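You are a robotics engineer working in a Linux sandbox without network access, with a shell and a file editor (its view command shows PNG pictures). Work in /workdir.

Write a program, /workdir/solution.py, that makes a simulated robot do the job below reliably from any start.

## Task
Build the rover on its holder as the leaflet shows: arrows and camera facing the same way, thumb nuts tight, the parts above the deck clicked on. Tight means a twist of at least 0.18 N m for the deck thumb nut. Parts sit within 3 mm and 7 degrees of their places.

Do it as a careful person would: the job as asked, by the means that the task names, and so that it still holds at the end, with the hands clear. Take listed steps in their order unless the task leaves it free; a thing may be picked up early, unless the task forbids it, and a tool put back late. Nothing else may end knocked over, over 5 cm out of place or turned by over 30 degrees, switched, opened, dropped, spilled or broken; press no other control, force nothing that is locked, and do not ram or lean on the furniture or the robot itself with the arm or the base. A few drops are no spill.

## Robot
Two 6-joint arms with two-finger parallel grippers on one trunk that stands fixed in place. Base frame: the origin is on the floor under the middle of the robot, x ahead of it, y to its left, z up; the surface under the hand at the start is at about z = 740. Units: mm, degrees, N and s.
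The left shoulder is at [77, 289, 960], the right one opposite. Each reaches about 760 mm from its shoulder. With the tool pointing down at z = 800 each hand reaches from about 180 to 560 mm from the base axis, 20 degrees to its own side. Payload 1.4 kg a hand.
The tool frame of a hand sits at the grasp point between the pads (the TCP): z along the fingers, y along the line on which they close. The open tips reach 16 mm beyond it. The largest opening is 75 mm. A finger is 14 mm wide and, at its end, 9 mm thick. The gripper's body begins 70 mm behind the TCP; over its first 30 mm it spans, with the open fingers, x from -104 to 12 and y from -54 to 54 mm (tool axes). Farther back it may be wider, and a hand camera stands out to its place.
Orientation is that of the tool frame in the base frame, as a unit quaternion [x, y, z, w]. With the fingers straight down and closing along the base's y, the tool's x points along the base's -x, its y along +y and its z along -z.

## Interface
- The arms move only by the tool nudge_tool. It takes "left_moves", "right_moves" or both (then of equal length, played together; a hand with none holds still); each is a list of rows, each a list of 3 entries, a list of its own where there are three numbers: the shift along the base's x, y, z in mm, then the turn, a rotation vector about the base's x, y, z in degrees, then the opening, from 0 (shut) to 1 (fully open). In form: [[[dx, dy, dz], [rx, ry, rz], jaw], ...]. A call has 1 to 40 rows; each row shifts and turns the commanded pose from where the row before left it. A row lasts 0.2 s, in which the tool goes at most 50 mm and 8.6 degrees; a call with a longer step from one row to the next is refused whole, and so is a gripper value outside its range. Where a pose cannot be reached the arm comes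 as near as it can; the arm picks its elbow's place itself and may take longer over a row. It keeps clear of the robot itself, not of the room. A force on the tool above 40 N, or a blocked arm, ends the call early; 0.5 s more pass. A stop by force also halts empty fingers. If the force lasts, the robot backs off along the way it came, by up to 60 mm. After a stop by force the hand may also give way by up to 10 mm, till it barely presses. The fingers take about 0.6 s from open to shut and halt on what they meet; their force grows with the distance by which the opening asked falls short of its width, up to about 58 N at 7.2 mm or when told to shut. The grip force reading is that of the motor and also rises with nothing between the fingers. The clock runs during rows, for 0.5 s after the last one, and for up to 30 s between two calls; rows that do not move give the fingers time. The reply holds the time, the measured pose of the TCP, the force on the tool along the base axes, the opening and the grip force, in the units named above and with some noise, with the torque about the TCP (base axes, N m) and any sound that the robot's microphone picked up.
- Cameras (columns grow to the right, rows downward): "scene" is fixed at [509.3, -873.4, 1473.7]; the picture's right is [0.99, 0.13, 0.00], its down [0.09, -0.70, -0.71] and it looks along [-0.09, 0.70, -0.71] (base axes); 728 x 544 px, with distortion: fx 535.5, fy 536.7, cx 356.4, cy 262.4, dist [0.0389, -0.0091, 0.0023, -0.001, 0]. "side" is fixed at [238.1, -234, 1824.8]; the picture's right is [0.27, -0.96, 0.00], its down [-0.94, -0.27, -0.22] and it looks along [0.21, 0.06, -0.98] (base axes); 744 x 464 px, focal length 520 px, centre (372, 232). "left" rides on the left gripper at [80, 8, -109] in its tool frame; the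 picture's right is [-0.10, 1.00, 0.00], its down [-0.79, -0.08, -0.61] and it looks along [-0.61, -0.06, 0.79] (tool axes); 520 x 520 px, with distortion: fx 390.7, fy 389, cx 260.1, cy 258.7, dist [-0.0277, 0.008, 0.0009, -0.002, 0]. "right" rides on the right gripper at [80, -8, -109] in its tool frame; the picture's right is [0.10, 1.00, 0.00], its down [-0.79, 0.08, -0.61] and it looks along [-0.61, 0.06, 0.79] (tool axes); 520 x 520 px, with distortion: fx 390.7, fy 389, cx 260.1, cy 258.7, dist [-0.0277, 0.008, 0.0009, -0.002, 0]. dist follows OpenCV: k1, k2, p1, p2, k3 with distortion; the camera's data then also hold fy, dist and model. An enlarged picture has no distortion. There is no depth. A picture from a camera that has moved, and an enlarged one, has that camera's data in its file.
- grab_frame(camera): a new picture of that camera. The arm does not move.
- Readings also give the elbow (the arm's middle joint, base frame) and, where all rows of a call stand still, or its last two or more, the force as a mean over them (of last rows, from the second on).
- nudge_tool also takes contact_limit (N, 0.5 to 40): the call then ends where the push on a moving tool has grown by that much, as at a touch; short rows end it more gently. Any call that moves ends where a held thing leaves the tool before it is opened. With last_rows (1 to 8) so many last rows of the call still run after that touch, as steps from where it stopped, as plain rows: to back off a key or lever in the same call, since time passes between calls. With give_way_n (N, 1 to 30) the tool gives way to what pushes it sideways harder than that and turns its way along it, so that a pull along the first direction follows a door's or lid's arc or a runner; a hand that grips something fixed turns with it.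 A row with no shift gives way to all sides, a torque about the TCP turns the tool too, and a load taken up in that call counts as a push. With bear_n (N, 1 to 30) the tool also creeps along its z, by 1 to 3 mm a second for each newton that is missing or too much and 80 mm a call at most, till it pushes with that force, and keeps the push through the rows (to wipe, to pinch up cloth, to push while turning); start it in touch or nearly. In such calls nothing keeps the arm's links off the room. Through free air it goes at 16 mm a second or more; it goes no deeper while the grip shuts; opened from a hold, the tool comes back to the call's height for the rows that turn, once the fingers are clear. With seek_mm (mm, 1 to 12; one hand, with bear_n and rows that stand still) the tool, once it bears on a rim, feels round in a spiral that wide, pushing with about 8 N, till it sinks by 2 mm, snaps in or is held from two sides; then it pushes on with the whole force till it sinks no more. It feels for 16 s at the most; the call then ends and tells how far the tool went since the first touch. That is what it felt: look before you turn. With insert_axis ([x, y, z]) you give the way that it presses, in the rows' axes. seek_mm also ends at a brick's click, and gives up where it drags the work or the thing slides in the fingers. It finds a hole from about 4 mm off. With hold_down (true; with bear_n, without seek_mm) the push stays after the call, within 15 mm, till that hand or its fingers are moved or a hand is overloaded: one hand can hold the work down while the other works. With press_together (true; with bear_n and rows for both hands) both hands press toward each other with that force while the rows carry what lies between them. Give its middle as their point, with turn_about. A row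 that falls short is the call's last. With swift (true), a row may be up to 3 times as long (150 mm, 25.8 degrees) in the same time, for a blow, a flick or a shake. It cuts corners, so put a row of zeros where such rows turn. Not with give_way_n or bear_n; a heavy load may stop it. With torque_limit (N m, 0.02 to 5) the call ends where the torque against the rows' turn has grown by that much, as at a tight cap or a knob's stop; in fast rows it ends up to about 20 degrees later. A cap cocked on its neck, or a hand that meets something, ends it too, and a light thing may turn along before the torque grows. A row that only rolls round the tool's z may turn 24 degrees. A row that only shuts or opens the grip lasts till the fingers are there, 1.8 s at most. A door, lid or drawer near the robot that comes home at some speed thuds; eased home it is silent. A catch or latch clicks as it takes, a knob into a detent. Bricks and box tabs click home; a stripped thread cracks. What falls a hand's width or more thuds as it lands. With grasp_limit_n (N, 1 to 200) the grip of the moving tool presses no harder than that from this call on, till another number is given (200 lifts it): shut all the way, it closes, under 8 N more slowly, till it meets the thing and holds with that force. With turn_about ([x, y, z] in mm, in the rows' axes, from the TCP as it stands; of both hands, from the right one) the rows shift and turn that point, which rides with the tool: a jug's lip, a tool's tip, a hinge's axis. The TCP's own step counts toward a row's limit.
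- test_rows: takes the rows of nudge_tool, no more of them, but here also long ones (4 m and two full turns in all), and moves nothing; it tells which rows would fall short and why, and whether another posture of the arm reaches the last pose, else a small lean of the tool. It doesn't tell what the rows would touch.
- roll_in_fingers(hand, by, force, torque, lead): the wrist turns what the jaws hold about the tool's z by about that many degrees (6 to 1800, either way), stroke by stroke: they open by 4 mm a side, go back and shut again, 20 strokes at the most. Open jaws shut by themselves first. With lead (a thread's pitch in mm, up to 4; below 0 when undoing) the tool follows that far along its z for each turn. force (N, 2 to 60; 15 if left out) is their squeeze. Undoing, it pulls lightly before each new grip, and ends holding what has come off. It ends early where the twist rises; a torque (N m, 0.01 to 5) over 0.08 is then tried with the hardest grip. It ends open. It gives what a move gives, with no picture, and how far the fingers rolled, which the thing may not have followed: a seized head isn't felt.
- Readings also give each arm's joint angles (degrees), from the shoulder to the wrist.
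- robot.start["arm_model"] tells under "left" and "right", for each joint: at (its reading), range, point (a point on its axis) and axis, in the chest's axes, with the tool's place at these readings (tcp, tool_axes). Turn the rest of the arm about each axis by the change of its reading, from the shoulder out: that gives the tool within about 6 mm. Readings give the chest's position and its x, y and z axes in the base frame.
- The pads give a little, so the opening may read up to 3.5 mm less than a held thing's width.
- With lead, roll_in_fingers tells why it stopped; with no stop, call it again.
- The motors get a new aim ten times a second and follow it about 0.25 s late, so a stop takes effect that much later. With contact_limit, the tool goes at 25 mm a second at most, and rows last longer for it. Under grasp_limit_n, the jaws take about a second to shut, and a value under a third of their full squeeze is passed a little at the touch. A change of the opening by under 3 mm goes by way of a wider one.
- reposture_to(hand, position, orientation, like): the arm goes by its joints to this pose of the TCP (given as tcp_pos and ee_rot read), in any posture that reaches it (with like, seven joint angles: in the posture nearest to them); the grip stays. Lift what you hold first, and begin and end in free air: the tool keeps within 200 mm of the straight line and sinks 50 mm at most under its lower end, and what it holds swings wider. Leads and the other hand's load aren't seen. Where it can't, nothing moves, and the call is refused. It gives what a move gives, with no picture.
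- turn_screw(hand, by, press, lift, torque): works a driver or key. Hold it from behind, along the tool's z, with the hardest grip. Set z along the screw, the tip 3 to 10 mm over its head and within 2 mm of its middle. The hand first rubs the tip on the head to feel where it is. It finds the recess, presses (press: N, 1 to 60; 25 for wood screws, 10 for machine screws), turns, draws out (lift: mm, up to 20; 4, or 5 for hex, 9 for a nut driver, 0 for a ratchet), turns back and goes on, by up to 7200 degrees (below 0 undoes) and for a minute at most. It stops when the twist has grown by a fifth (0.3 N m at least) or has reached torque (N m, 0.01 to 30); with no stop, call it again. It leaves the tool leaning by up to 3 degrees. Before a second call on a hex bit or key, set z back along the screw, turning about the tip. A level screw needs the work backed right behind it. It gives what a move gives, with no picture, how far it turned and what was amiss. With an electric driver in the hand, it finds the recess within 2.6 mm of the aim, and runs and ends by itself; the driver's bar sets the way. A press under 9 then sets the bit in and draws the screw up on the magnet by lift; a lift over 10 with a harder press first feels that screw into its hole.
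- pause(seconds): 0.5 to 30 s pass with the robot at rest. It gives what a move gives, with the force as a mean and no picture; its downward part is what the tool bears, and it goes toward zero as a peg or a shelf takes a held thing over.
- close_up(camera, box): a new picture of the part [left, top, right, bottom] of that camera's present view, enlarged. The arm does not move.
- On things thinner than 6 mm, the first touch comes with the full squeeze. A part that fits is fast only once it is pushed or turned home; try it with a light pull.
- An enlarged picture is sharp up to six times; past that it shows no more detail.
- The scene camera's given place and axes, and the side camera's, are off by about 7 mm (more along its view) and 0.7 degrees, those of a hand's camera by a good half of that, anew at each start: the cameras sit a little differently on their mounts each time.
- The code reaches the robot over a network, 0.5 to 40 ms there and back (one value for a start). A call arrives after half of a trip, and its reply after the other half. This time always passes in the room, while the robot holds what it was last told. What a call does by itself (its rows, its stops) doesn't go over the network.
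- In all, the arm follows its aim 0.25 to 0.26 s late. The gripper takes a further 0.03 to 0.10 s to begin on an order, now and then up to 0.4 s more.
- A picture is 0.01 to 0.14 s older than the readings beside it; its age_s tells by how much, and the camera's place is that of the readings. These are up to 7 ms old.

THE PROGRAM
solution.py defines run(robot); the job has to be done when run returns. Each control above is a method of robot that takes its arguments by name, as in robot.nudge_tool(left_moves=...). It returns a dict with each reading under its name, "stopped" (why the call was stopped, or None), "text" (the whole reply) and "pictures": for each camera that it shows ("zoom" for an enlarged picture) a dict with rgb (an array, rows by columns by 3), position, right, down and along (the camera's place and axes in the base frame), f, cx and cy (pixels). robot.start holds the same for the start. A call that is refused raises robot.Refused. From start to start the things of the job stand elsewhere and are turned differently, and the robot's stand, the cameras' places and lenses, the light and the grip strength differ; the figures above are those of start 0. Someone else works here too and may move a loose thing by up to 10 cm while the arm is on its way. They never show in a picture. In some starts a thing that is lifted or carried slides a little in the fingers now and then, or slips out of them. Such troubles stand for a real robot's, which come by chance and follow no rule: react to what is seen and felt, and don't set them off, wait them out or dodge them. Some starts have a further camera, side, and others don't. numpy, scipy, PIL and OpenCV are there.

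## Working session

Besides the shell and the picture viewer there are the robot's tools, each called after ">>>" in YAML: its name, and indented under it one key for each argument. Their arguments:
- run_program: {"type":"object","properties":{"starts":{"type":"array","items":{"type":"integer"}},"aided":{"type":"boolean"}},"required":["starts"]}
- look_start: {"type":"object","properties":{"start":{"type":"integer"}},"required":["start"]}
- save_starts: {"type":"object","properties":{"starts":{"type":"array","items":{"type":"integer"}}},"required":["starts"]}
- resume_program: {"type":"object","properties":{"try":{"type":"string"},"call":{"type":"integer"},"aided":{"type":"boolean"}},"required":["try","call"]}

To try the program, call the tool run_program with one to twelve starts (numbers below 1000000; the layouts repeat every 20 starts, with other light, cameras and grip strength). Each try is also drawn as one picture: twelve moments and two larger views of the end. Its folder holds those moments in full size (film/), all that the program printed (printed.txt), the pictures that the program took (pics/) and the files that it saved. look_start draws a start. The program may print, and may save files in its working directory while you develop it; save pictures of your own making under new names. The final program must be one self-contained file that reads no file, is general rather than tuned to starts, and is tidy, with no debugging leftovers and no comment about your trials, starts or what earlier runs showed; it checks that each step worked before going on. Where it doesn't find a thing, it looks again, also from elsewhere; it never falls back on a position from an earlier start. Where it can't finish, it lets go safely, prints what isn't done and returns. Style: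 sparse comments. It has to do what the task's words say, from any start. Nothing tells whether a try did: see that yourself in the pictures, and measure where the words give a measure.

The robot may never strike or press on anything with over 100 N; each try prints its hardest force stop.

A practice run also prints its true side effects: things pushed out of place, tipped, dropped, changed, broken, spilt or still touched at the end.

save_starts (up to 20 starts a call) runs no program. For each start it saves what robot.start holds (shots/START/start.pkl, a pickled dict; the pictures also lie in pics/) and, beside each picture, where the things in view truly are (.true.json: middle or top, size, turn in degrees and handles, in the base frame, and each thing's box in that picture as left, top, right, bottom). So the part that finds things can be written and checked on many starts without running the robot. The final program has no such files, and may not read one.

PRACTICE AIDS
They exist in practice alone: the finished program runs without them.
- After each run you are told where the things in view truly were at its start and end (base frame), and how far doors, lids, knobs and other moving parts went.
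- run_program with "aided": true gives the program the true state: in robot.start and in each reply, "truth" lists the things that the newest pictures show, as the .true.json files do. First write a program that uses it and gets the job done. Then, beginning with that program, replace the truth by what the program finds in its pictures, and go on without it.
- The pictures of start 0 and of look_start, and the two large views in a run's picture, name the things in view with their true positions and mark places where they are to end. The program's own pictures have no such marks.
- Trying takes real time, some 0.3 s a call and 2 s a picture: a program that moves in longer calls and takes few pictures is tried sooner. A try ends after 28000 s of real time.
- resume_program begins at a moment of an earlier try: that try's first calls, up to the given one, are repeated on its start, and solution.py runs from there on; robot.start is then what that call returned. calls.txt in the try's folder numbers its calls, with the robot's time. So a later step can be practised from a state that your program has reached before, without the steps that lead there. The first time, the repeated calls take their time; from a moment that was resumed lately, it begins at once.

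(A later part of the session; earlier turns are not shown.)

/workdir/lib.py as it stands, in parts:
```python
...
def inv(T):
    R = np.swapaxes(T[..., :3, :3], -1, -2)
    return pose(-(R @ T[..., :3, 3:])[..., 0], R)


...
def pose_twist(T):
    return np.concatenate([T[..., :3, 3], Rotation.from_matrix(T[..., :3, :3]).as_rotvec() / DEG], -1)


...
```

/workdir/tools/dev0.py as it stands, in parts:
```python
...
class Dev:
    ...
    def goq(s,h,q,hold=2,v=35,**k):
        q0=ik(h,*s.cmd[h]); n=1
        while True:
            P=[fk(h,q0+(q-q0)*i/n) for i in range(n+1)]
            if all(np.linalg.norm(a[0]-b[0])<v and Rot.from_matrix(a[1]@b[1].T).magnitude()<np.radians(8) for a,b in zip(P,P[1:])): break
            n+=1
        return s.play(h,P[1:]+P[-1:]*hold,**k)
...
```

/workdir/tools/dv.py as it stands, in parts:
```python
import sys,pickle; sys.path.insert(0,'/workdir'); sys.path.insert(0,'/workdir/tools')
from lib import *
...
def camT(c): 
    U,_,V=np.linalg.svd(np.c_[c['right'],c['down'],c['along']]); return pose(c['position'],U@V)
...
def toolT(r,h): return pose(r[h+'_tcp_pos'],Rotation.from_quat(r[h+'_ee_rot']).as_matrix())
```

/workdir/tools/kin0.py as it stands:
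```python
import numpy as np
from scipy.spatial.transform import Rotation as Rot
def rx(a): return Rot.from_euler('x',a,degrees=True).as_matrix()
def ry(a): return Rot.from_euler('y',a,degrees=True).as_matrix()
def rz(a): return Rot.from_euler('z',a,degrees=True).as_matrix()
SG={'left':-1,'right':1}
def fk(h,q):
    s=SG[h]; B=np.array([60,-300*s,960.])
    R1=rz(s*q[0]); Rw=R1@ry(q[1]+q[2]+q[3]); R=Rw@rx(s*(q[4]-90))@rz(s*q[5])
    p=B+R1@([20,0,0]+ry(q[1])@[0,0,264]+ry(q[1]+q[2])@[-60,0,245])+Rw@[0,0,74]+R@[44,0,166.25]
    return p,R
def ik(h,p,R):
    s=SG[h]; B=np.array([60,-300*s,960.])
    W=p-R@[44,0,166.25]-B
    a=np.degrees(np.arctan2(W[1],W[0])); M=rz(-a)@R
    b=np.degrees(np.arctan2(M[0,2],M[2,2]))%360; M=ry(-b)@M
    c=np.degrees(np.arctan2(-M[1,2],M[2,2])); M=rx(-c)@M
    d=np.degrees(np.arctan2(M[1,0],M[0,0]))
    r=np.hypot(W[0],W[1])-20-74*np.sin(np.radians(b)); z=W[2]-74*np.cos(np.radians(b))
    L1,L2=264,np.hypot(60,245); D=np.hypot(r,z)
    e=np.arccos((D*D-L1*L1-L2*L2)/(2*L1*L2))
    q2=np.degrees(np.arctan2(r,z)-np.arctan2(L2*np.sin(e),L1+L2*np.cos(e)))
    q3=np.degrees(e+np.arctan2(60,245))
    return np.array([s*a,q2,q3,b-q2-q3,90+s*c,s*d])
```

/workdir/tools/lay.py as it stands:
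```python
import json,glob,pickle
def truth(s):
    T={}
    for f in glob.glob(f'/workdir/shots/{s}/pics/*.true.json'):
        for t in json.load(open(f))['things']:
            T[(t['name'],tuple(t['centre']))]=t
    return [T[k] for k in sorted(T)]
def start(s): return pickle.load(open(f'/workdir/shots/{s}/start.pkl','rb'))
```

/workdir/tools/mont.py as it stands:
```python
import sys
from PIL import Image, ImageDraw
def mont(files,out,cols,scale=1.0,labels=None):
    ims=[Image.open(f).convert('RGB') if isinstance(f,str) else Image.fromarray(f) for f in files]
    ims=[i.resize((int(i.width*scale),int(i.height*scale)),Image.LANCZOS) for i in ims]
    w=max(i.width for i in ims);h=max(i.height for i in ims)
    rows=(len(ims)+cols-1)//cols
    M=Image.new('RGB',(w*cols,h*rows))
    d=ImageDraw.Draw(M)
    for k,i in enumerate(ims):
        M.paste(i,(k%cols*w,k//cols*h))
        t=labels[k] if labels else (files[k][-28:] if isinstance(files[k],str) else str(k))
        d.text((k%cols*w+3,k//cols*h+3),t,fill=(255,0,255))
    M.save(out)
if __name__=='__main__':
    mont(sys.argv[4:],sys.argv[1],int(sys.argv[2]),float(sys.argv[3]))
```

View /workdir/v/a.png

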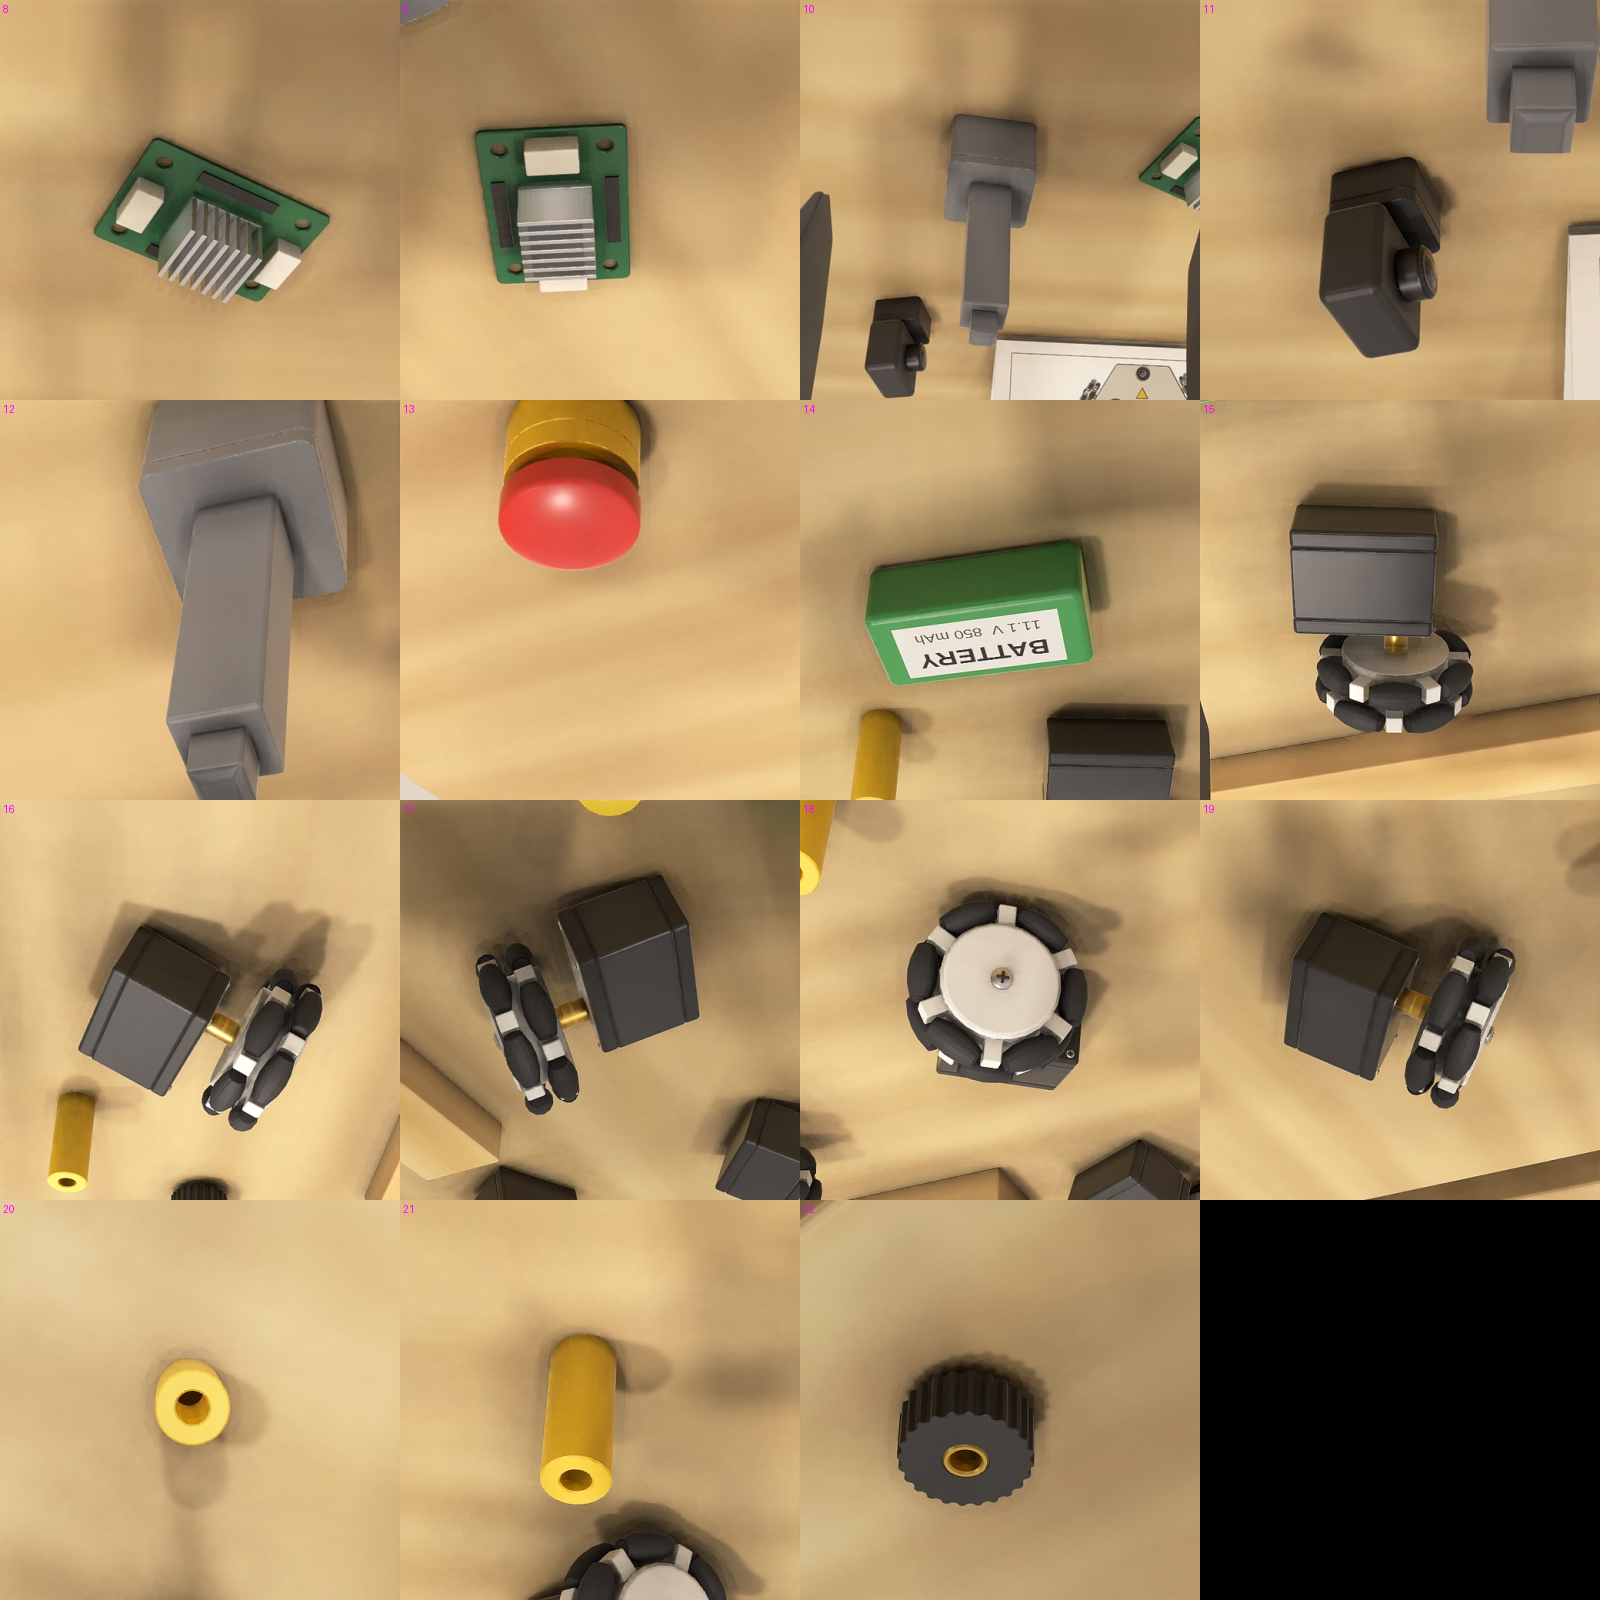

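```bash
cd /workdir; ./py tools/mont.py v/a.png 3 0.8 runs/002_start0/pics/00[1-4]_zoom.png runs/002_start0/pics/006_right.png; ls runs/003_start0/pics | grep png; cat shots/1/pics/000_scene.true.json | head -c 2500
```

```text
000_left.png
000_right.png
000_scene.png
000_side.png
{"time_s": 0.0, "things": [{"name": "wheel drive", "centre": [471.0, 313.0, 762.0], "size": [66.0, 62.0, 56.0], "yaw": 142.0, "tilt": 19, "foot_top_z": [725.0, 799.0], "box": [194, 418, 240, 469]}, {"name": "wheel drive", "centre": [505.0, 175.0, 762.0], "size": [66.0, 62.0, 56.0], "yaw": -18.0, "tilt": 19, "foot_top_z": [725.0, 799.0], "box": [232, 337, 285, 383]}, {"name": "wheel drive", "centre": [625.0, 325.0, 762.0], "size": [66.0, 62.0, 56.0], "yaw": 27.0, "tilt": 19, "foot_top_z": [725.0, 799.0], "box": [113, 372, 166, 408]}, {"name": "battery pack", "centre": [402.0, 150.0, 752.0], "size": [66.0, 32.0, 24.0], "yaw": -96.0, "tilt": 0, "foot_top_z": [740.0, 764.0], "box": [296, 364, 337, 408]}, {"name": "deck spacer", "centre": [381.0, 301.0, 760.0], "size": [16.0, 16.0, 40.0], "yaw": 57.0, "tilt": 0, "foot_top_z": [740.0, 780.0], "box": [260, 460, 274, 478]}, {"name": "deck spacer", "centre": [321.0, -143.0, 760.0], "size": [16.0, 16.0, 40.0], "yaw": 103.0, "tilt": 0, "foot_top_z": [740.0, 780.0], "box": [446, 272, 458, 291]}, {"name": "deck spacer", "centre": [456.0, 93.0, 760.0], "size": [16.0, 16.0, 40.0], "yaw": -100.0, "tilt": 0, "foot_top_z": [740.0, 780.0], "box": [306, 331, 317, 349]}, {"name": "rover deck", "centre": [425.0, -425.0, 754.0], "size": [229.0, 198.0, 27.0], "yaw": -84.0, "tilt": 0, "foot_top_z": [740.0, 767.0], "box": [421, 123, 532, 200]}, {"name": "deck thumb nut", "centre": [512.0, 20.0, 747.0], "size": [28.0, 28.0, 15.0], "yaw": -69.0, "tilt": 0, "foot_top_z":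 [740.0, 755.0], "box": [304, 287, 319, 304]}, {"name": "deck thumb nut", "centre": [339.0, 24.0, 747.0], "size": [28.0, 28.0, 15.0], "yaw": -2.0, "tilt": 0, "foot_top_z": [740.0, 755.0], "box": [383, 340, 400, 358]}, {"name": "deck thumb nut", "centre": [697.0, -167.0, 747.0], "size": [28.0, 28.0, 15.0], "yaw": -17.0, "tilt": 0, "foot_top_z": [740.0, 755.0], "box": [288, 173, 302, 188]}, {"name": "driver board", "centre": [614.0, -277.0, 749.0], "size": [56.0, 40.0, 18.0], "yaw": 63.0, "tilt": 0, "foot_top_z": [740.0, 758.0], "box": [344, 156, 377, 179]}, {"name": "camera mast", "centre": [605.0, -375.0, 787.0], "size": [34.0, 34.0, 95.0], "yaw": -7.0, "tilt": 0, "foot_top_z": [740.0, 835.0], "box": [380, 105, 403, 148]}, {"name": "mast camera", "centre": [726.0, -422.0, 763.0], "size": [34.0, 27.0, 46.0], "yaw": -168.0, "tilt": 0, "foot_top_z": [740.0, 786.0], "box": [349, 82, 366, 108]}, {"name": "stop button", "centre": [532.0, -590.0, 755.0], "size": [31.0, 31.0, 
```

View /workdir/v/a.png

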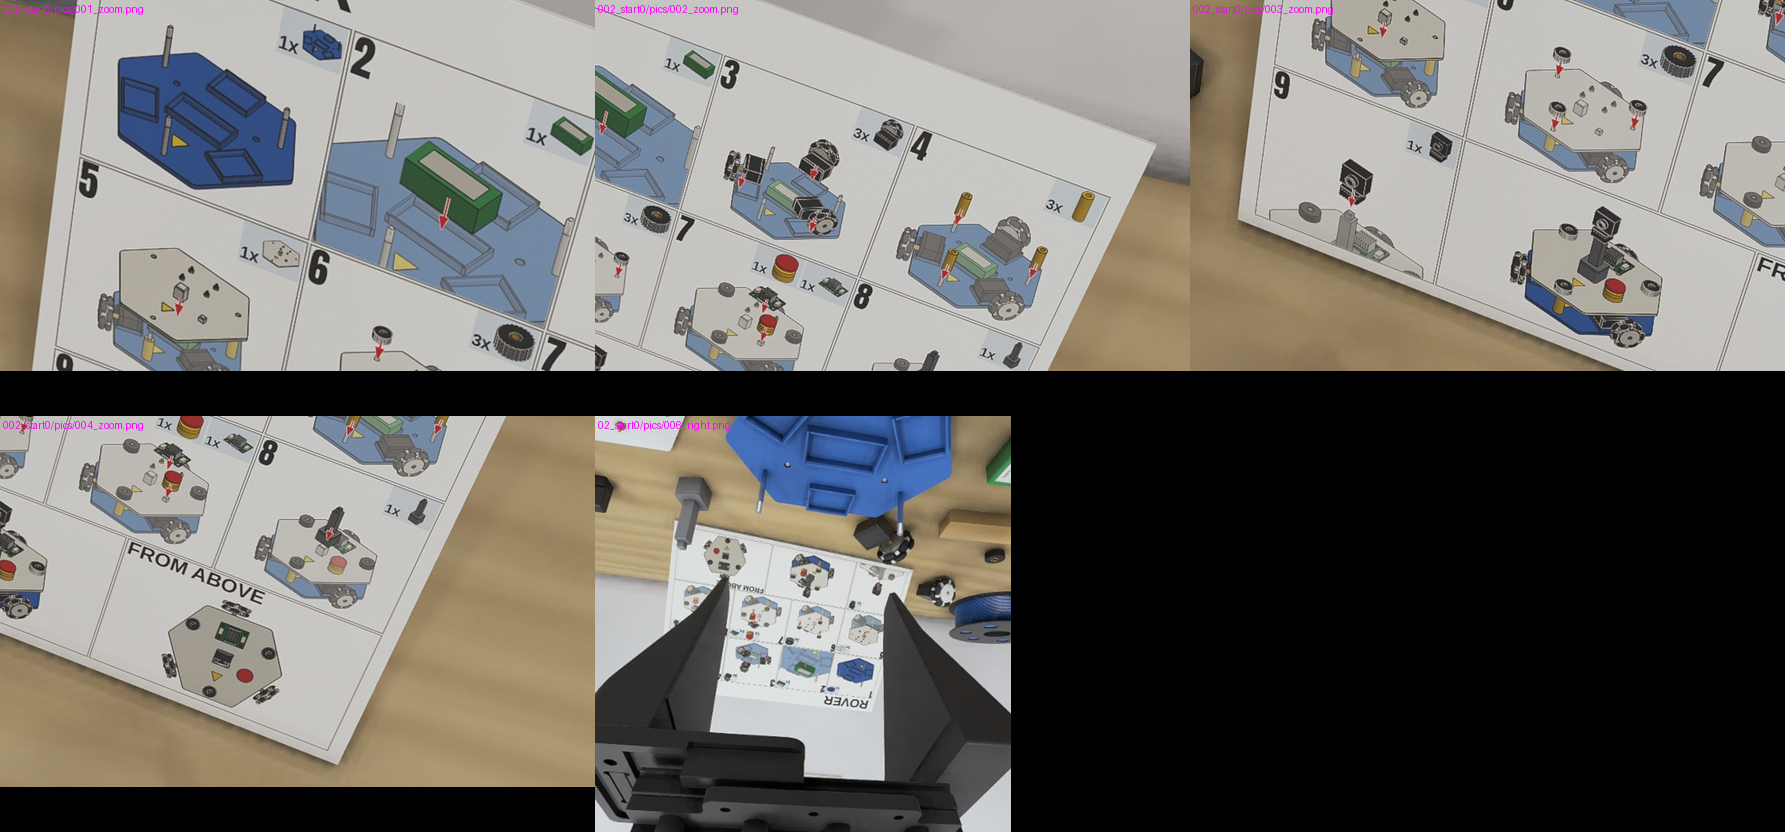

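```bash
cd /workdir; ./py -c "
from dv import *
from lay import *
mont([start(s)['pictures']['scene']['rgb'] for s in range(20)],'v/a.png',5,0.55,[str(s) for s in range(20)])
"
```

```text
(no output)
```

View /workdir/v/a.png

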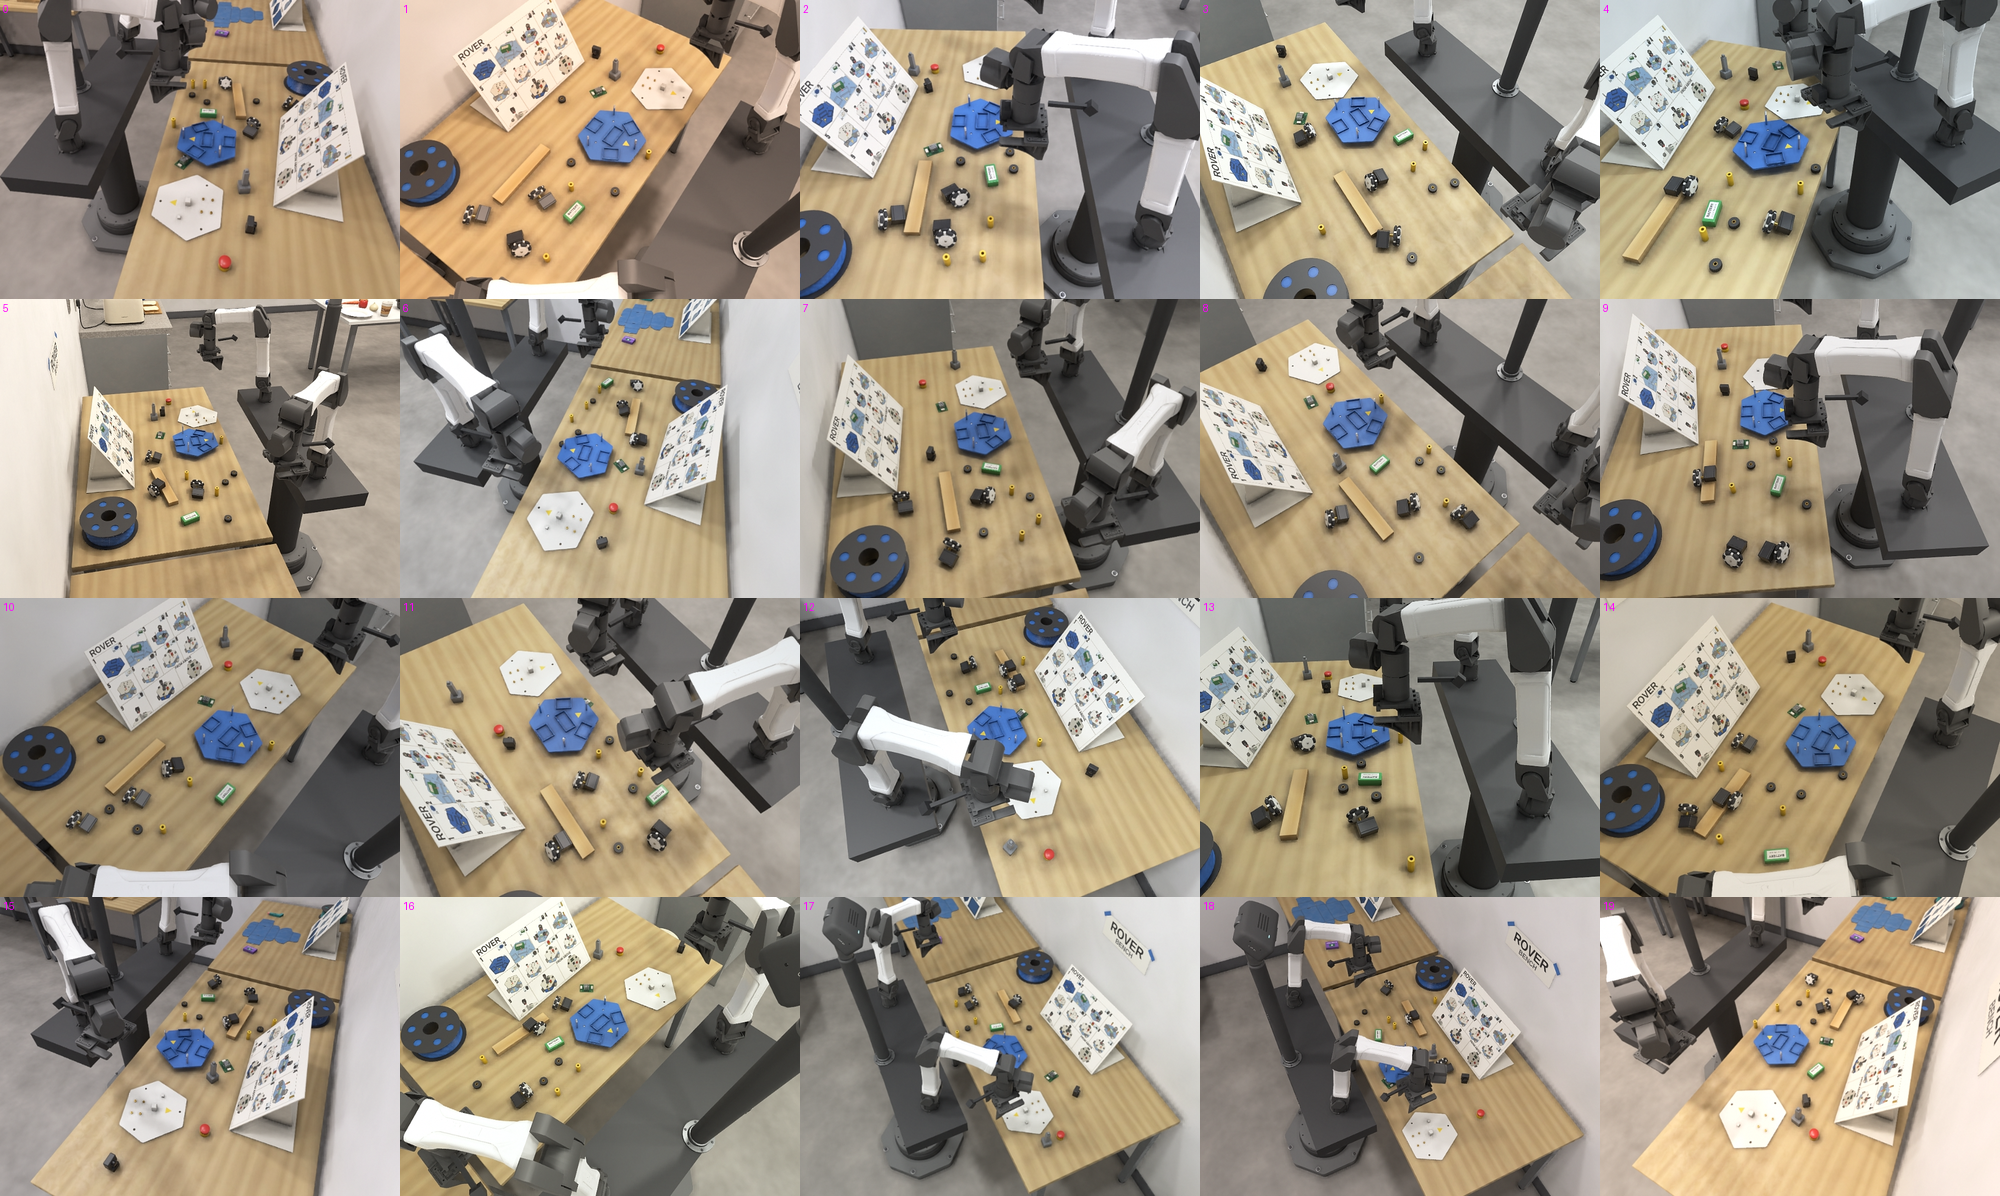

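```bash
cd /workdir; ./py -c "
from dv import *
ims=[];lab=[]
for run in ('006_start1','006_start14'):
  L=pickle.load(open(f'runs/{run}/log.pkl','rb'))['pics']
  print([(i,p['cam'],p['tag'],round(p['f']),p['r'][p['cam']+'_finger_gap']) for i,p in enumerate(L) if p['tag']=='fing'])
  for i,p in enumerate(L):
    if p['tag']=='fing' and run=='006_start1': ims.append((255*(p['rgb']/255.)**.6).astype('u1')); lab.append(str(i))
mont(ims[:6],'v/a.png',3,1,lab)
"
```

```text
[(67, 'left', 'fing', 381, 0.0), (68, 'left', 'fing', 381, 14.8), (69, 'left', 'fing', 381, 29.9), (70, 'left', 'fing', 381, 45.0), (71, 'left', 'fing', 381, 75.0)]
[(67, 'left', 'fing', 381, 0.0), (68, 'left', 'fing', 381, 15.0), (69, 'left', 'fing', 381, 30.0), (70, 'left', 'fing', 381, 44.8), (71, 'left', 'fing', 381, 74.8)]
```

View /workdir/v/a.png

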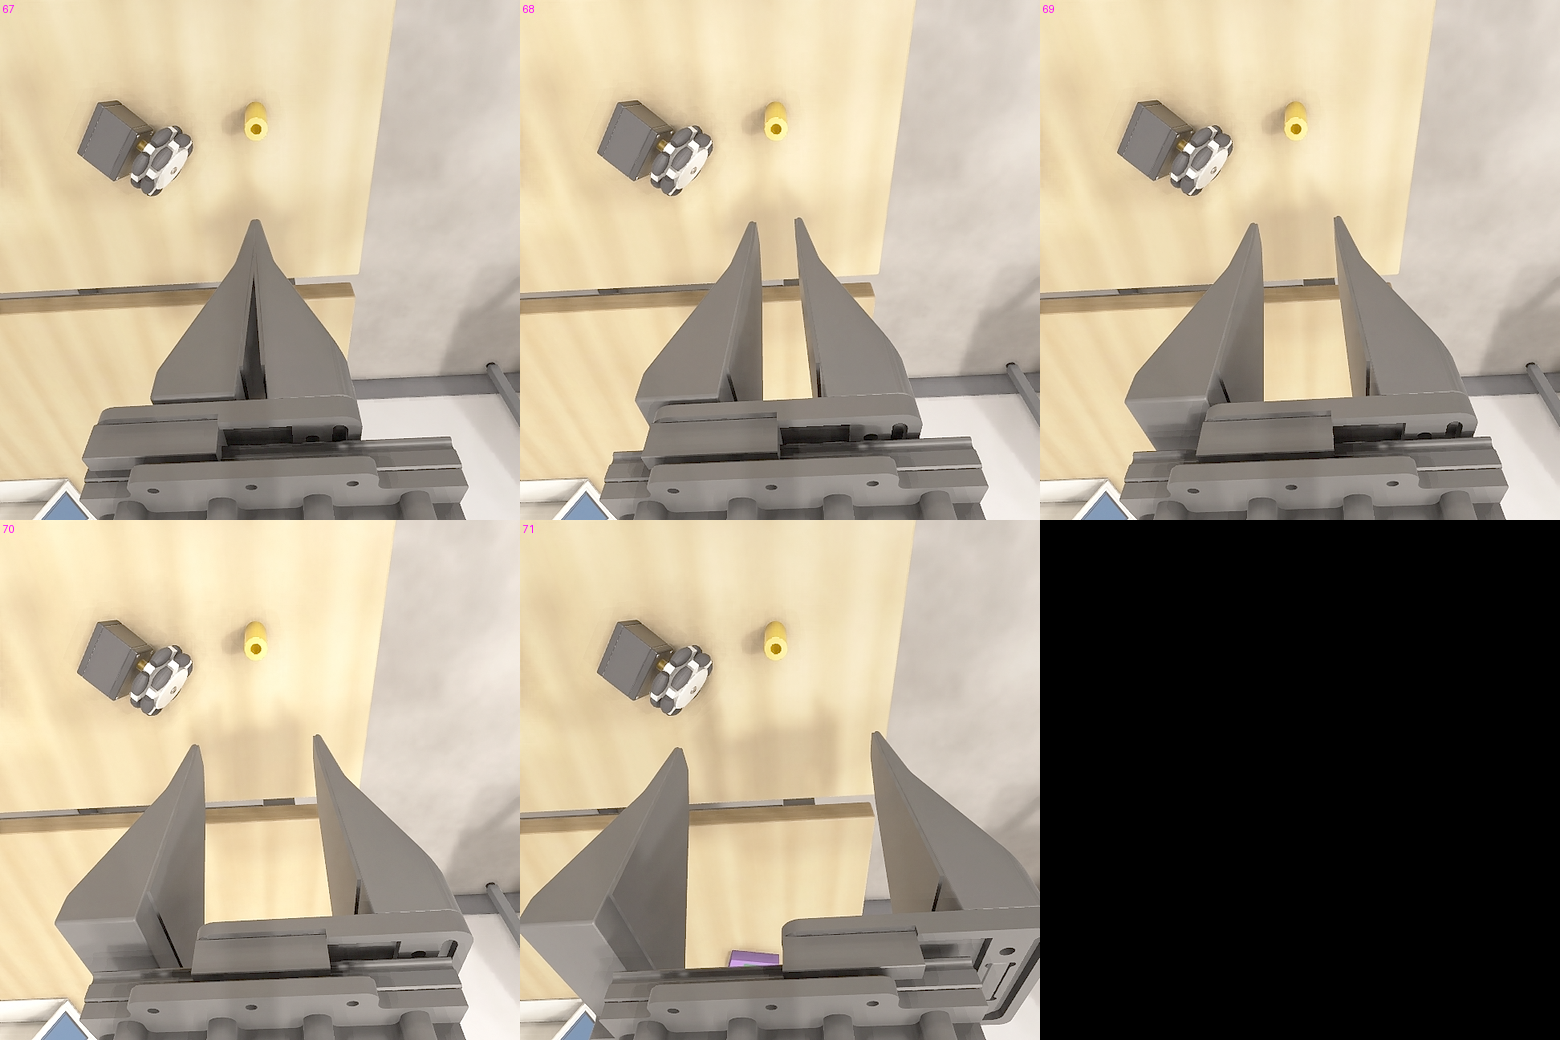

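```bash
cd /workdir; ./py -c "
from dv import *
import kin0
np.set_printoptions(precision=4)
D=pickle.load(open('runs/006_start1/log.pkl','rb'));L=D['pics']
p=L[68]; print({k:v for k,v in p.items() if k not in('rgb','r','cmd','truth')}); print(p['r'])
np.set_printoptions(precision=2)
for p in L[67:72]:
    T=toolT(p['r'],'left'); print(pose_twist(inv(T)@camT(p)), kin0.ik('left',T[:3,3],T[:3,:3]), p['r']['left_joint angles'])
print('play')
prev=None
for l in D['log']:
    if l['h']!='right': continue
    T=toolT(l['r'],'right'); q=kin0.ik('right',T[:3,3],T[:3,:3]); c=kin0.ik('right',*l['cmd']['right'])
    if prev is not None: print(l['r']['time'],'dc',c-prev[1],'dq',q-prev[0],'e',c-q)
    prev=q,c
" | cut -c1-900 | head -60
```

```text
{'position': array([ 372.7,  217.8, 1038. ]), 'right': array([-0.9938,  0.1092,  0.0172]), 'down': array([0.0976, 0.7919, 0.6029]), 'along': array([ 0.0522,  0.6008, -0.7977]), 'f': 380.6, 'cx': 258.5, 'cy': 259.3, 'age_s': 0.103, 'cam': 'left', 'tag': 'fing'}
{'stopped': None, 'text': "time: 172.5\nleft_tcp_pos: [379.7, 296.7, 927.2]\nleft_ee_rot: [-0.703, 0.711, 0.002, -0.01]\nleft_contact_force: [2.7, -0.6, 0.5]\nleft_mean force: [1.62, 0.01, 0.14]\nleft_wrist_torque: [-0.02, 0.02, 0.02]\nleft_finger_gap: 14.8\nleft_grip_force: 0.0\nleft_joint angles: [-7.5, 13.2, 0.0, 102.0, 65.9, 89.5, 81.8]\nleft_elbow: [136.7, 310.9, 1218.5]\nright_tcp_pos: [301.5, -449.4, 944.2]\nright_ee_rot: [0.005, 1.0, 0.006, -0.003]\nright_contact_force: [0.5, -0.4, 0.0]\nright_mean force: [0.3, -0.27, -0.82]\nright_wrist_torque: [0.03, 0.02, -0.01]\nright_finger_gap: 74.9\nright_grip_force: 0.0\nright_joint angles: [-28.0, 12.0, 0.0, 99.5, 69.1, 89.5, -27.3]\nright_elbow: [126.7, -334.1, 1218.3]\nleft joints allow a turn about the tool's z of: [210.0, -30.0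]\nchest position: [0.0, -0.0, 960.2]\nchest axes: [[1.0, 0.0, 0.0], [0.0, 1.0, 0.0], [0.0, 0.0, 1.0]]", 'ti
[  80.33    8.07 -109.77  -28.57  -31.38   91.82] [ -7.5   13.15 102.08  65.82  89.49  81.84] [-7.4, 13.2, 0.0, 102.0, 65.9, 89.5, 81.8]
[  80.23    7.97 -109.77  -28.57  -31.38   91.8 ] [ -7.51  13.13 102.11  65.81  89.49  81.84] [-7.5, 13.2, 0.0, 102.0, 65.9, 89.5, 81.8]
[  80.33    7.97 -109.77  -28.58  -31.38   91.78] [ -7.52  13.13 102.09  65.84  89.49  81.82] [-7.5, 13.2, 0.0, 102.0, 65.9, 89.6, 81.8]
[  80.33    8.07 -109.77  -28.58  -31.39   91.77] [ -7.54  13.14 102.1   65.81  89.49  81.81] [-7.5, 13.2, 0.0, 102.0, 65.9, 89.6, 81.8]
[  80.33    7.97 -109.77  -28.59  -31.38   91.76] [ -7.56  13.12 102.1   65.83  89.49  81.79] [-7.5, 13.2, 0.0, 102.0, 65.9, 89.6, 81.8]
play
6.5 dc [ 37.27  29.19 -27.9    4.86  22.14   9.22] dq [ 37.6   27.01 -26.19   3.58  20.55   7.75] e [ 0.15  1.14 -0.68  0.09  0.64  0.81]
8.1 dc [ 6.15  1.25  3.94 -8.91 14.47  0.08] dq [ 6.01  1.28  2.28 -7.93 14.05  0.42] e [ 0.28  1.11  0.97 -0.89  1.07  0.47]
10.4 dc [-20.33 -19.1   -0.35  21.15 -15.61  18.34] dq [-19.81 -17.44  -0.03  19.79 -14.01  18.46] e [-0.25 -0.56  0.66  0.46 -0.53  0.35]
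12.8 dc [ 24.29  40.68 -42.38  19.11  21.55  18.18] dq [ 24.05  38.21 -40.27  17.86  20.16  17.92] e [-0.    1.91 -1.44  1.71  0.86  0.61]
15.0 dc [-15.46 -54.02  67.78 -40.56 -12.2    7.42] dq [-15.21 -51.33  65.76 -38.32 -11.02   7.5 ] e [-0.25 -0.78  0.58 -0.52 -0.31  0.53]
17.0 dc [  3.72  41.24 -49.85  31.63  -4.5   12.94] dq [  3.2   39.58 -48.43  30.46  -4.16  12.86] e [ 0.26  0.89 -0.84  0.64 -0.66  0.6 ]
18.6 dc [  5.91  -7.39  13.94 -11.93   3.73  13.17] dq [  6.1   -5.35  12.82 -11.13   2.46  13.33] e [ 0.07 -1.15  0.28 -0.16  0.6   0.45]
20.4 dc [ -8.25   9.56 -23.04  19.75   1.99   0.2 ] dq [ -8.03   6.74 -21.38  18.9    2.08   0.09] e [-0.15  1.67 -1.38  0.69  0.51  0.56]
22.5 dc [ -2.32  -6.61  24.02 -22.81 -14.45  34.15] dq [ -2.22  -3.48  22.22 -21.86 -13.31  34.16] e [-0.24 -1.46  0.42 -0.25 -0.63  0.55]
24.3 dc [ -2.11 -14.19   4.8    6.93  -3.91   4.99] dq [ -2.11 -14.71   4.44   6.63  -3.67   5.01] e [-0.24 -0.94  0.78  0.05 -0.87  0.53]
26.5 dc [26.34 -9.93 14.19 -5.31 31.62  1.73] dq [25.79 -9.92 13.83 -4.52 30.16  1.5 ] e [ 0.3  -0.96  1.14 -0.73  0.59  0.76]
28.9 dc [-23.85  27.93 -34.38  17.54 -27.89   0.72] dq [-23.78  25.79 -32.28  16.15 -26.72   0.69] e [ 0.24  1.18 -0.97  0.66 -0.58  0.79]
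31.1 dc [ 14.66 -27.24  44.52 -36.42  27.8    0.28] dq [ 14.43 -25.08  42.8  -35.01  26.3    0.94] e [ 0.47 -0.99  0.76 -0.75  0.92  0.12]
33.2 dc [-14.18  13.75 -33.6   32.85 -27.71   1.74] dq [-13.7   11.42 -31.58  31.29 -25.91   1.05] e [-0.02  1.33 -1.26  0.81 -0.88  0.81]
35.2 dc [  7.56 -36.74  57.73 -48.57   7.56   3.84] dq [  6.88 -34.71  55.93 -46.78   6.04   3.92] e [ 0.65 -0.7   0.53 -0.98  0.65  0.73]
38.0 dc [-11.95  52.37 -63.11  44.47 -11.35  27.24] dq [-11.12  50.34 -61.32  42.64  -9.76  27.36] e [-0.17  1.34 -1.25  0.85 -0.94  0.61]
40.2 dc [ 16.78 -11.14  11.67 -12.38  24.57   0.53] dq [ 16.47  -8.17   9.67 -10.89  22.92   0.82] e [ 0.13 -1.63  0.74 -0.65  0.71  0.33]
42.6 dc [-20.44   3.    -8.64  10.06 -29.75   8.71] dq [-20.37  -0.05  -6.91   8.89 -28.13   8.45] e [ 0.06  1.42 -0.99  0.52 -0.91  0.59]
44.4 dc [ 11.83 -10.66  25.31 -25.01  16.08   6.03] dq [ 11.61  -8.06  23.72 -23.97  14.47   6.  ] e [ 0.29 -1.18  0.6  -0.52  0.71  0.62]
45.9 dc [ -8.68  12.83 -16.41  10.46  -4.15   3.81] dq [ -8.52  10.16 -14.74   9.8   -2.5    3.69] e [ 0.12  1.49 -1.07  0.15 -0.94  0.74]
48.1 dc [  9.12 -13.17  -9.09  18.32  -2.54   6.4 ] dq [  9.11 -10.7   -9.16  18.25  -2.67   6.85] e [ 0.14 -0.98 -1.    0.22 -0.81  0.29]
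49.9 dc [  8.33  12.66 -10.34   8.42  11.99   1.73] dq [ 8.14 10.49 -9.98  8.04 10.5   1.43] e [ 0.32  1.18 -1.35  0.6   0.68  0.59]
52.5 dc [-17.35  -4.13  17.96 -24.12 -21.98  28.06] dq [-16.96  -1.49  15.89 -22.64 -20.47  27.82] e [-0.06 -1.45  0.72 -0.89 -0.83  0.83]
56.3 dc [   8.54   -6.39   10.47   -6.55   19.04 -100.48] dq [  8.04  -6.49  10.67  -7.06  17.63 -98.87] e [ 0.43 -1.34  0.52 -0.38  0.58 -0.78]
57.2 dc [ 6. -0.  0.  0.  0.  0.] dq [ 6.05  0.08 -0.17  0.02  0.19 -0.23] e [ 0.38 -1.42  0.69 -0.4   0.39 -0.55]
58.8 dc [-6.45  0.    0.    0.    0.   -0.  ] dq [-6.04 -0.11  0.28 -0.15  0.03 -0.24] e [-0.03 -1.31  0.4  -0.25  0.36 -0.3 ]
59.8 dc [-5.55  0.    0.    0.    0.    0.  ] dq [-5.29  0.04 -0.04  0.11  0.06 -0.2 ] e [-0.29 -1.35  0.44 -0.36  0.3  -0.1 ]
61.3 dc [ 6.45  0.    0.    0.    0.   -0.  ] dq [ 6.22 -0.06 -0.03 -0.02  0.01  0.21] e [-0.07 -1.29  0.48 -0.34  0.3  -0.31]
62.3 dc [-0.45  6.    0.    0.    0.   -0.  ] dq [-0.2   3.21  0.35 -0.33 -0.    0.07] e [-0.32  1.5   0.13 -0.01  0.3  -0.37]
63.8 dc [-0.  -7.4  0.  -0.   0.  -0. ] dq [-0.11 -4.97 -0.38  0.45 -0.01 -0.03] e [-0.21 -0.94  0.51 -0.46  0.3  -0.35]
64.6 dc [ 0.  -4.6  0.   0.   0.   0. ] dq [-0.08 -3.97 -0.15  0.14 -0.05 -0.02] e [-0.14 -1.56  0.66 -0.61  0.36 -0.33]
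66.2 dc [ 0.   7.4 -0.   0.   0.   0. ] dq [ 0.09  4.86  0.56 -0.5   0.02  0.04] e [-0.23  0.98  0.1  -0.11  0.34 -0.37]
67.1 dc [ 0.  -1.4  6.  -0.   0.  -0. ] dq [ 0.02  0.15  5.69  0.26  0.01 -0.04] e [-0.25 -0.58  0.41 -0.37  0.33 -0.32]
68.7 dc [ 0.    0.   -7.05  0.    0.   -0.  ] dq [-0.11 -0.19 -5.41 -0.13 -0.01 -0.04] e [-0.14 -0.38 -1.23 -0.24  0.34 -0.29]
69.5 dc [-0.   -0.   -4.95 -0.    0.    0.  ] dq [-0.02 -0.07 -4.5  -0.09  0.04  0.03] e [-0.12 -0.31 -1.68 -0.15  0.3  -0.32]
71.0 dc [ 0.   -0.    7.05  0.    0.    0.  ] dq [ 0.02  0.03  5.66 -0.3  -0.01 -0.03] e [-0.14 -0.34 -0.28  0.15  0.31 -0.29]
71.8 dc [ 0.   -0.   -1.05  6.    0.   -0.  ] dq [-0.01 -0.03  0.03  4.18 -0.02  0.02] e [-0.12 -0.31 -1.37  1.97  0.33 -0.31]
73.1 dc [ 0.    0.    0.   -6.75  0.    0.  ] dq [ 0.05  0.07 -0.14 -4.21  0.06  0.01] e [-0.17 -0.38 -1.23 -0.56  0.27 -0.32]
73.9 dc [-0.    0.    0.   -5.25  0.   -0.  ] dq [-0.05  0.06 -0.07 -4.03  0.1   0.  ] e [-0.12 -0.44 -1.15 -1.78  0.18 -0.32]
75.2 dc [ 0.   -0.    0.    6.75  0.    0.  ] dq [-0.07 -0.11 -0.15  4.52 -0.17 -0.  ] e [-0.06 -0.33 -1.    0.45  0.35 -0.32]
76.0 dc [-0.    0.    0.   -0.75  6.   -0.  ] dq [-0.01  0.06 -0.17  0.07  4.43 -0.08] e [-0.05 -0.39 -0.83 -0.37  1.92 -0.25]
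77.3 dc [ 0.   0.   0.   0.  -6.7  0. ] dq [ 0.13 -0.08  0.09 -0.29 -3.85  0.04] e [-0.18 -0.31 -0.93 -0.08 -0.93 -0.29]
78.1 dc [ 0.   0.   0.   0.  -5.3  0. ] dq [-0.04  0.1  -0.09  0.04 -4.33  0.01] e [-0.14 -0.41 -0.84 -0.13 -1.9  -0.3 ]
79.5 dc [ 0.   0.   0.   0.   6.7 -0. ] dq [ 0.   -0.13  0.13 -0.06  4.32 -0.05] e [-0.14 -0.29 -0.97 -0.07  0.48 -0.25]
80.2 dc [ 0.   0.   0.   0.  -0.7  6. ] dq [-0.07  0.08 -0.13  0.07 -0.11  3.74] e [-0.07 -0.37 -0.84 -0.14 -0.12  2.01]
81.6 dc [ 0.   0.   0.   0.   0.  -6.6] dq [ 0.04  0.03 -0.05  0.    0.09 -4.  ] e [-0.11 -0.39 -0.78 -0.14 -0.2  -0.59]
82.3 dc [ 0.   0.   0.   0.   0.  -5.4] dq [-0.   -0.07  0.08 -0.09 -0.03 -4.08] e [-0.11 -0.32 -0.86 -0.06 -0.17 -1.92]
83.7 dc [0.  0.  0.  0.  0.  6.6] dq [-0.05  0.05 -0.12  0.12 -0.08  4.15] e [-0.06 -0.37 -0.74 -0.17 -0.1   0.53]
85.9 dc [-27.47   4.75 -15.7   20.18  -0.52 -13.62] dq [-27.47   2.33 -14.04  18.57   0.12 -12.35] e [-0.06  2.05 -2.41  1.44 -0.73 -0.74]
89.6 dc [  -7.28    8.85   19.56  -30.09    6.67 -103.48] dq [  -7.08    9.67   16.48  -27.78    5.03 -103.58] e [-0.26  1.22  0.67 -0.86  0.91 -0.64]
92.0 dc [ -9.94   4.06  -9.39   8.28 -18.11  31.24] dq [ -9.97   3.99  -7.67   6.84 -16.47  30.11] e [-0.24  1.29 -1.05  0.58 -0.73  0.49]
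95.0 dc [  6.96  24.64 -43.5   35.04  17.17  63.15] dq [  6.39  24.44 -43.34  32.09  15.88  63.1 ] e [ 0.33  1.49 -1.2   3.53  0.56  0.55]
```

```bash
cd /workdir; cat > solution.py <<'E'
import sys; sys.path[:0]=['/workdir','/workdir/tools']
from dev0 import *
np.set_printoptions(suppress=True,precision=2,linewidth=170)
def run(robot):
    d=Dev(robot); h='right'
    def Q(r): return ik(h,np.array(r[h+'_tcp_pos']),Rot.from_quat(r[h+'_ee_rot']).as_matrix())
    def show(t,r): print(t,r['time'],'e',ik(h,*d.cmd[h])-Q(r),'q',Q(r)-q0,'F',r.get(h+'_mean force'))
    q0=ik(h,np.array([440,-330,880.]),np.diag([-1.,1,-1]))
    d.goq(h,q0,hold=4); print(d.last[h+'_ee_rot'],d.last[h+'_tcp_pos'])
    s=np.array([1,1,-1,1,1,1.])
    for sg in (1,-1):
        r=d.goq(h,q0+sg*3*s,hold=0,v=20); show('step',r)
        for t in (.5,.5,.5,1,2,4,8): r=robot.pause(seconds=t); show(' pause',r)
    c=q0-3*s
    for k in range(5):
        c=c-0.1*s; r=d.goq(h,c,hold=1); show('small',r)
    c=c+s*[.4,2.0,1.4,.7,.6,.6]; r=d.goq(h,c,hold=1); show('rev',r)
    for k in range(9):
        c=c+0.15*s; r=d.goq(h,c,hold=1); show('small',r)
    r=robot.pause(seconds=2); show(' pause',r)
    r=robot.nudge_tool(right_moves=[[[0,0,-10],[0,0,0],1]]*3+[[[0,0,0],[0,0,0],1]]*2,bear_n=2); print(r['text'])
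    r=robot.reposture_to(hand=h,position=[440,-330,880.],orientation=[0,1,0,0]); print(r['time'],Q(r)-q0,r['text'][-500:])
    d.cmd[h]=fk(h,q0); r=robot.pause(seconds=2); show(' pause',r)
    r=d.goq(h,q0+3*s,hold=8); show('step',r)
    r=d.goq(h,q0-3*s,hold=8); show('step',r)
    print(robot.test_rows(right_moves=[[[0,0,-1],[0,0,0],1]])['text'])
E
```

```text
(no output)
```

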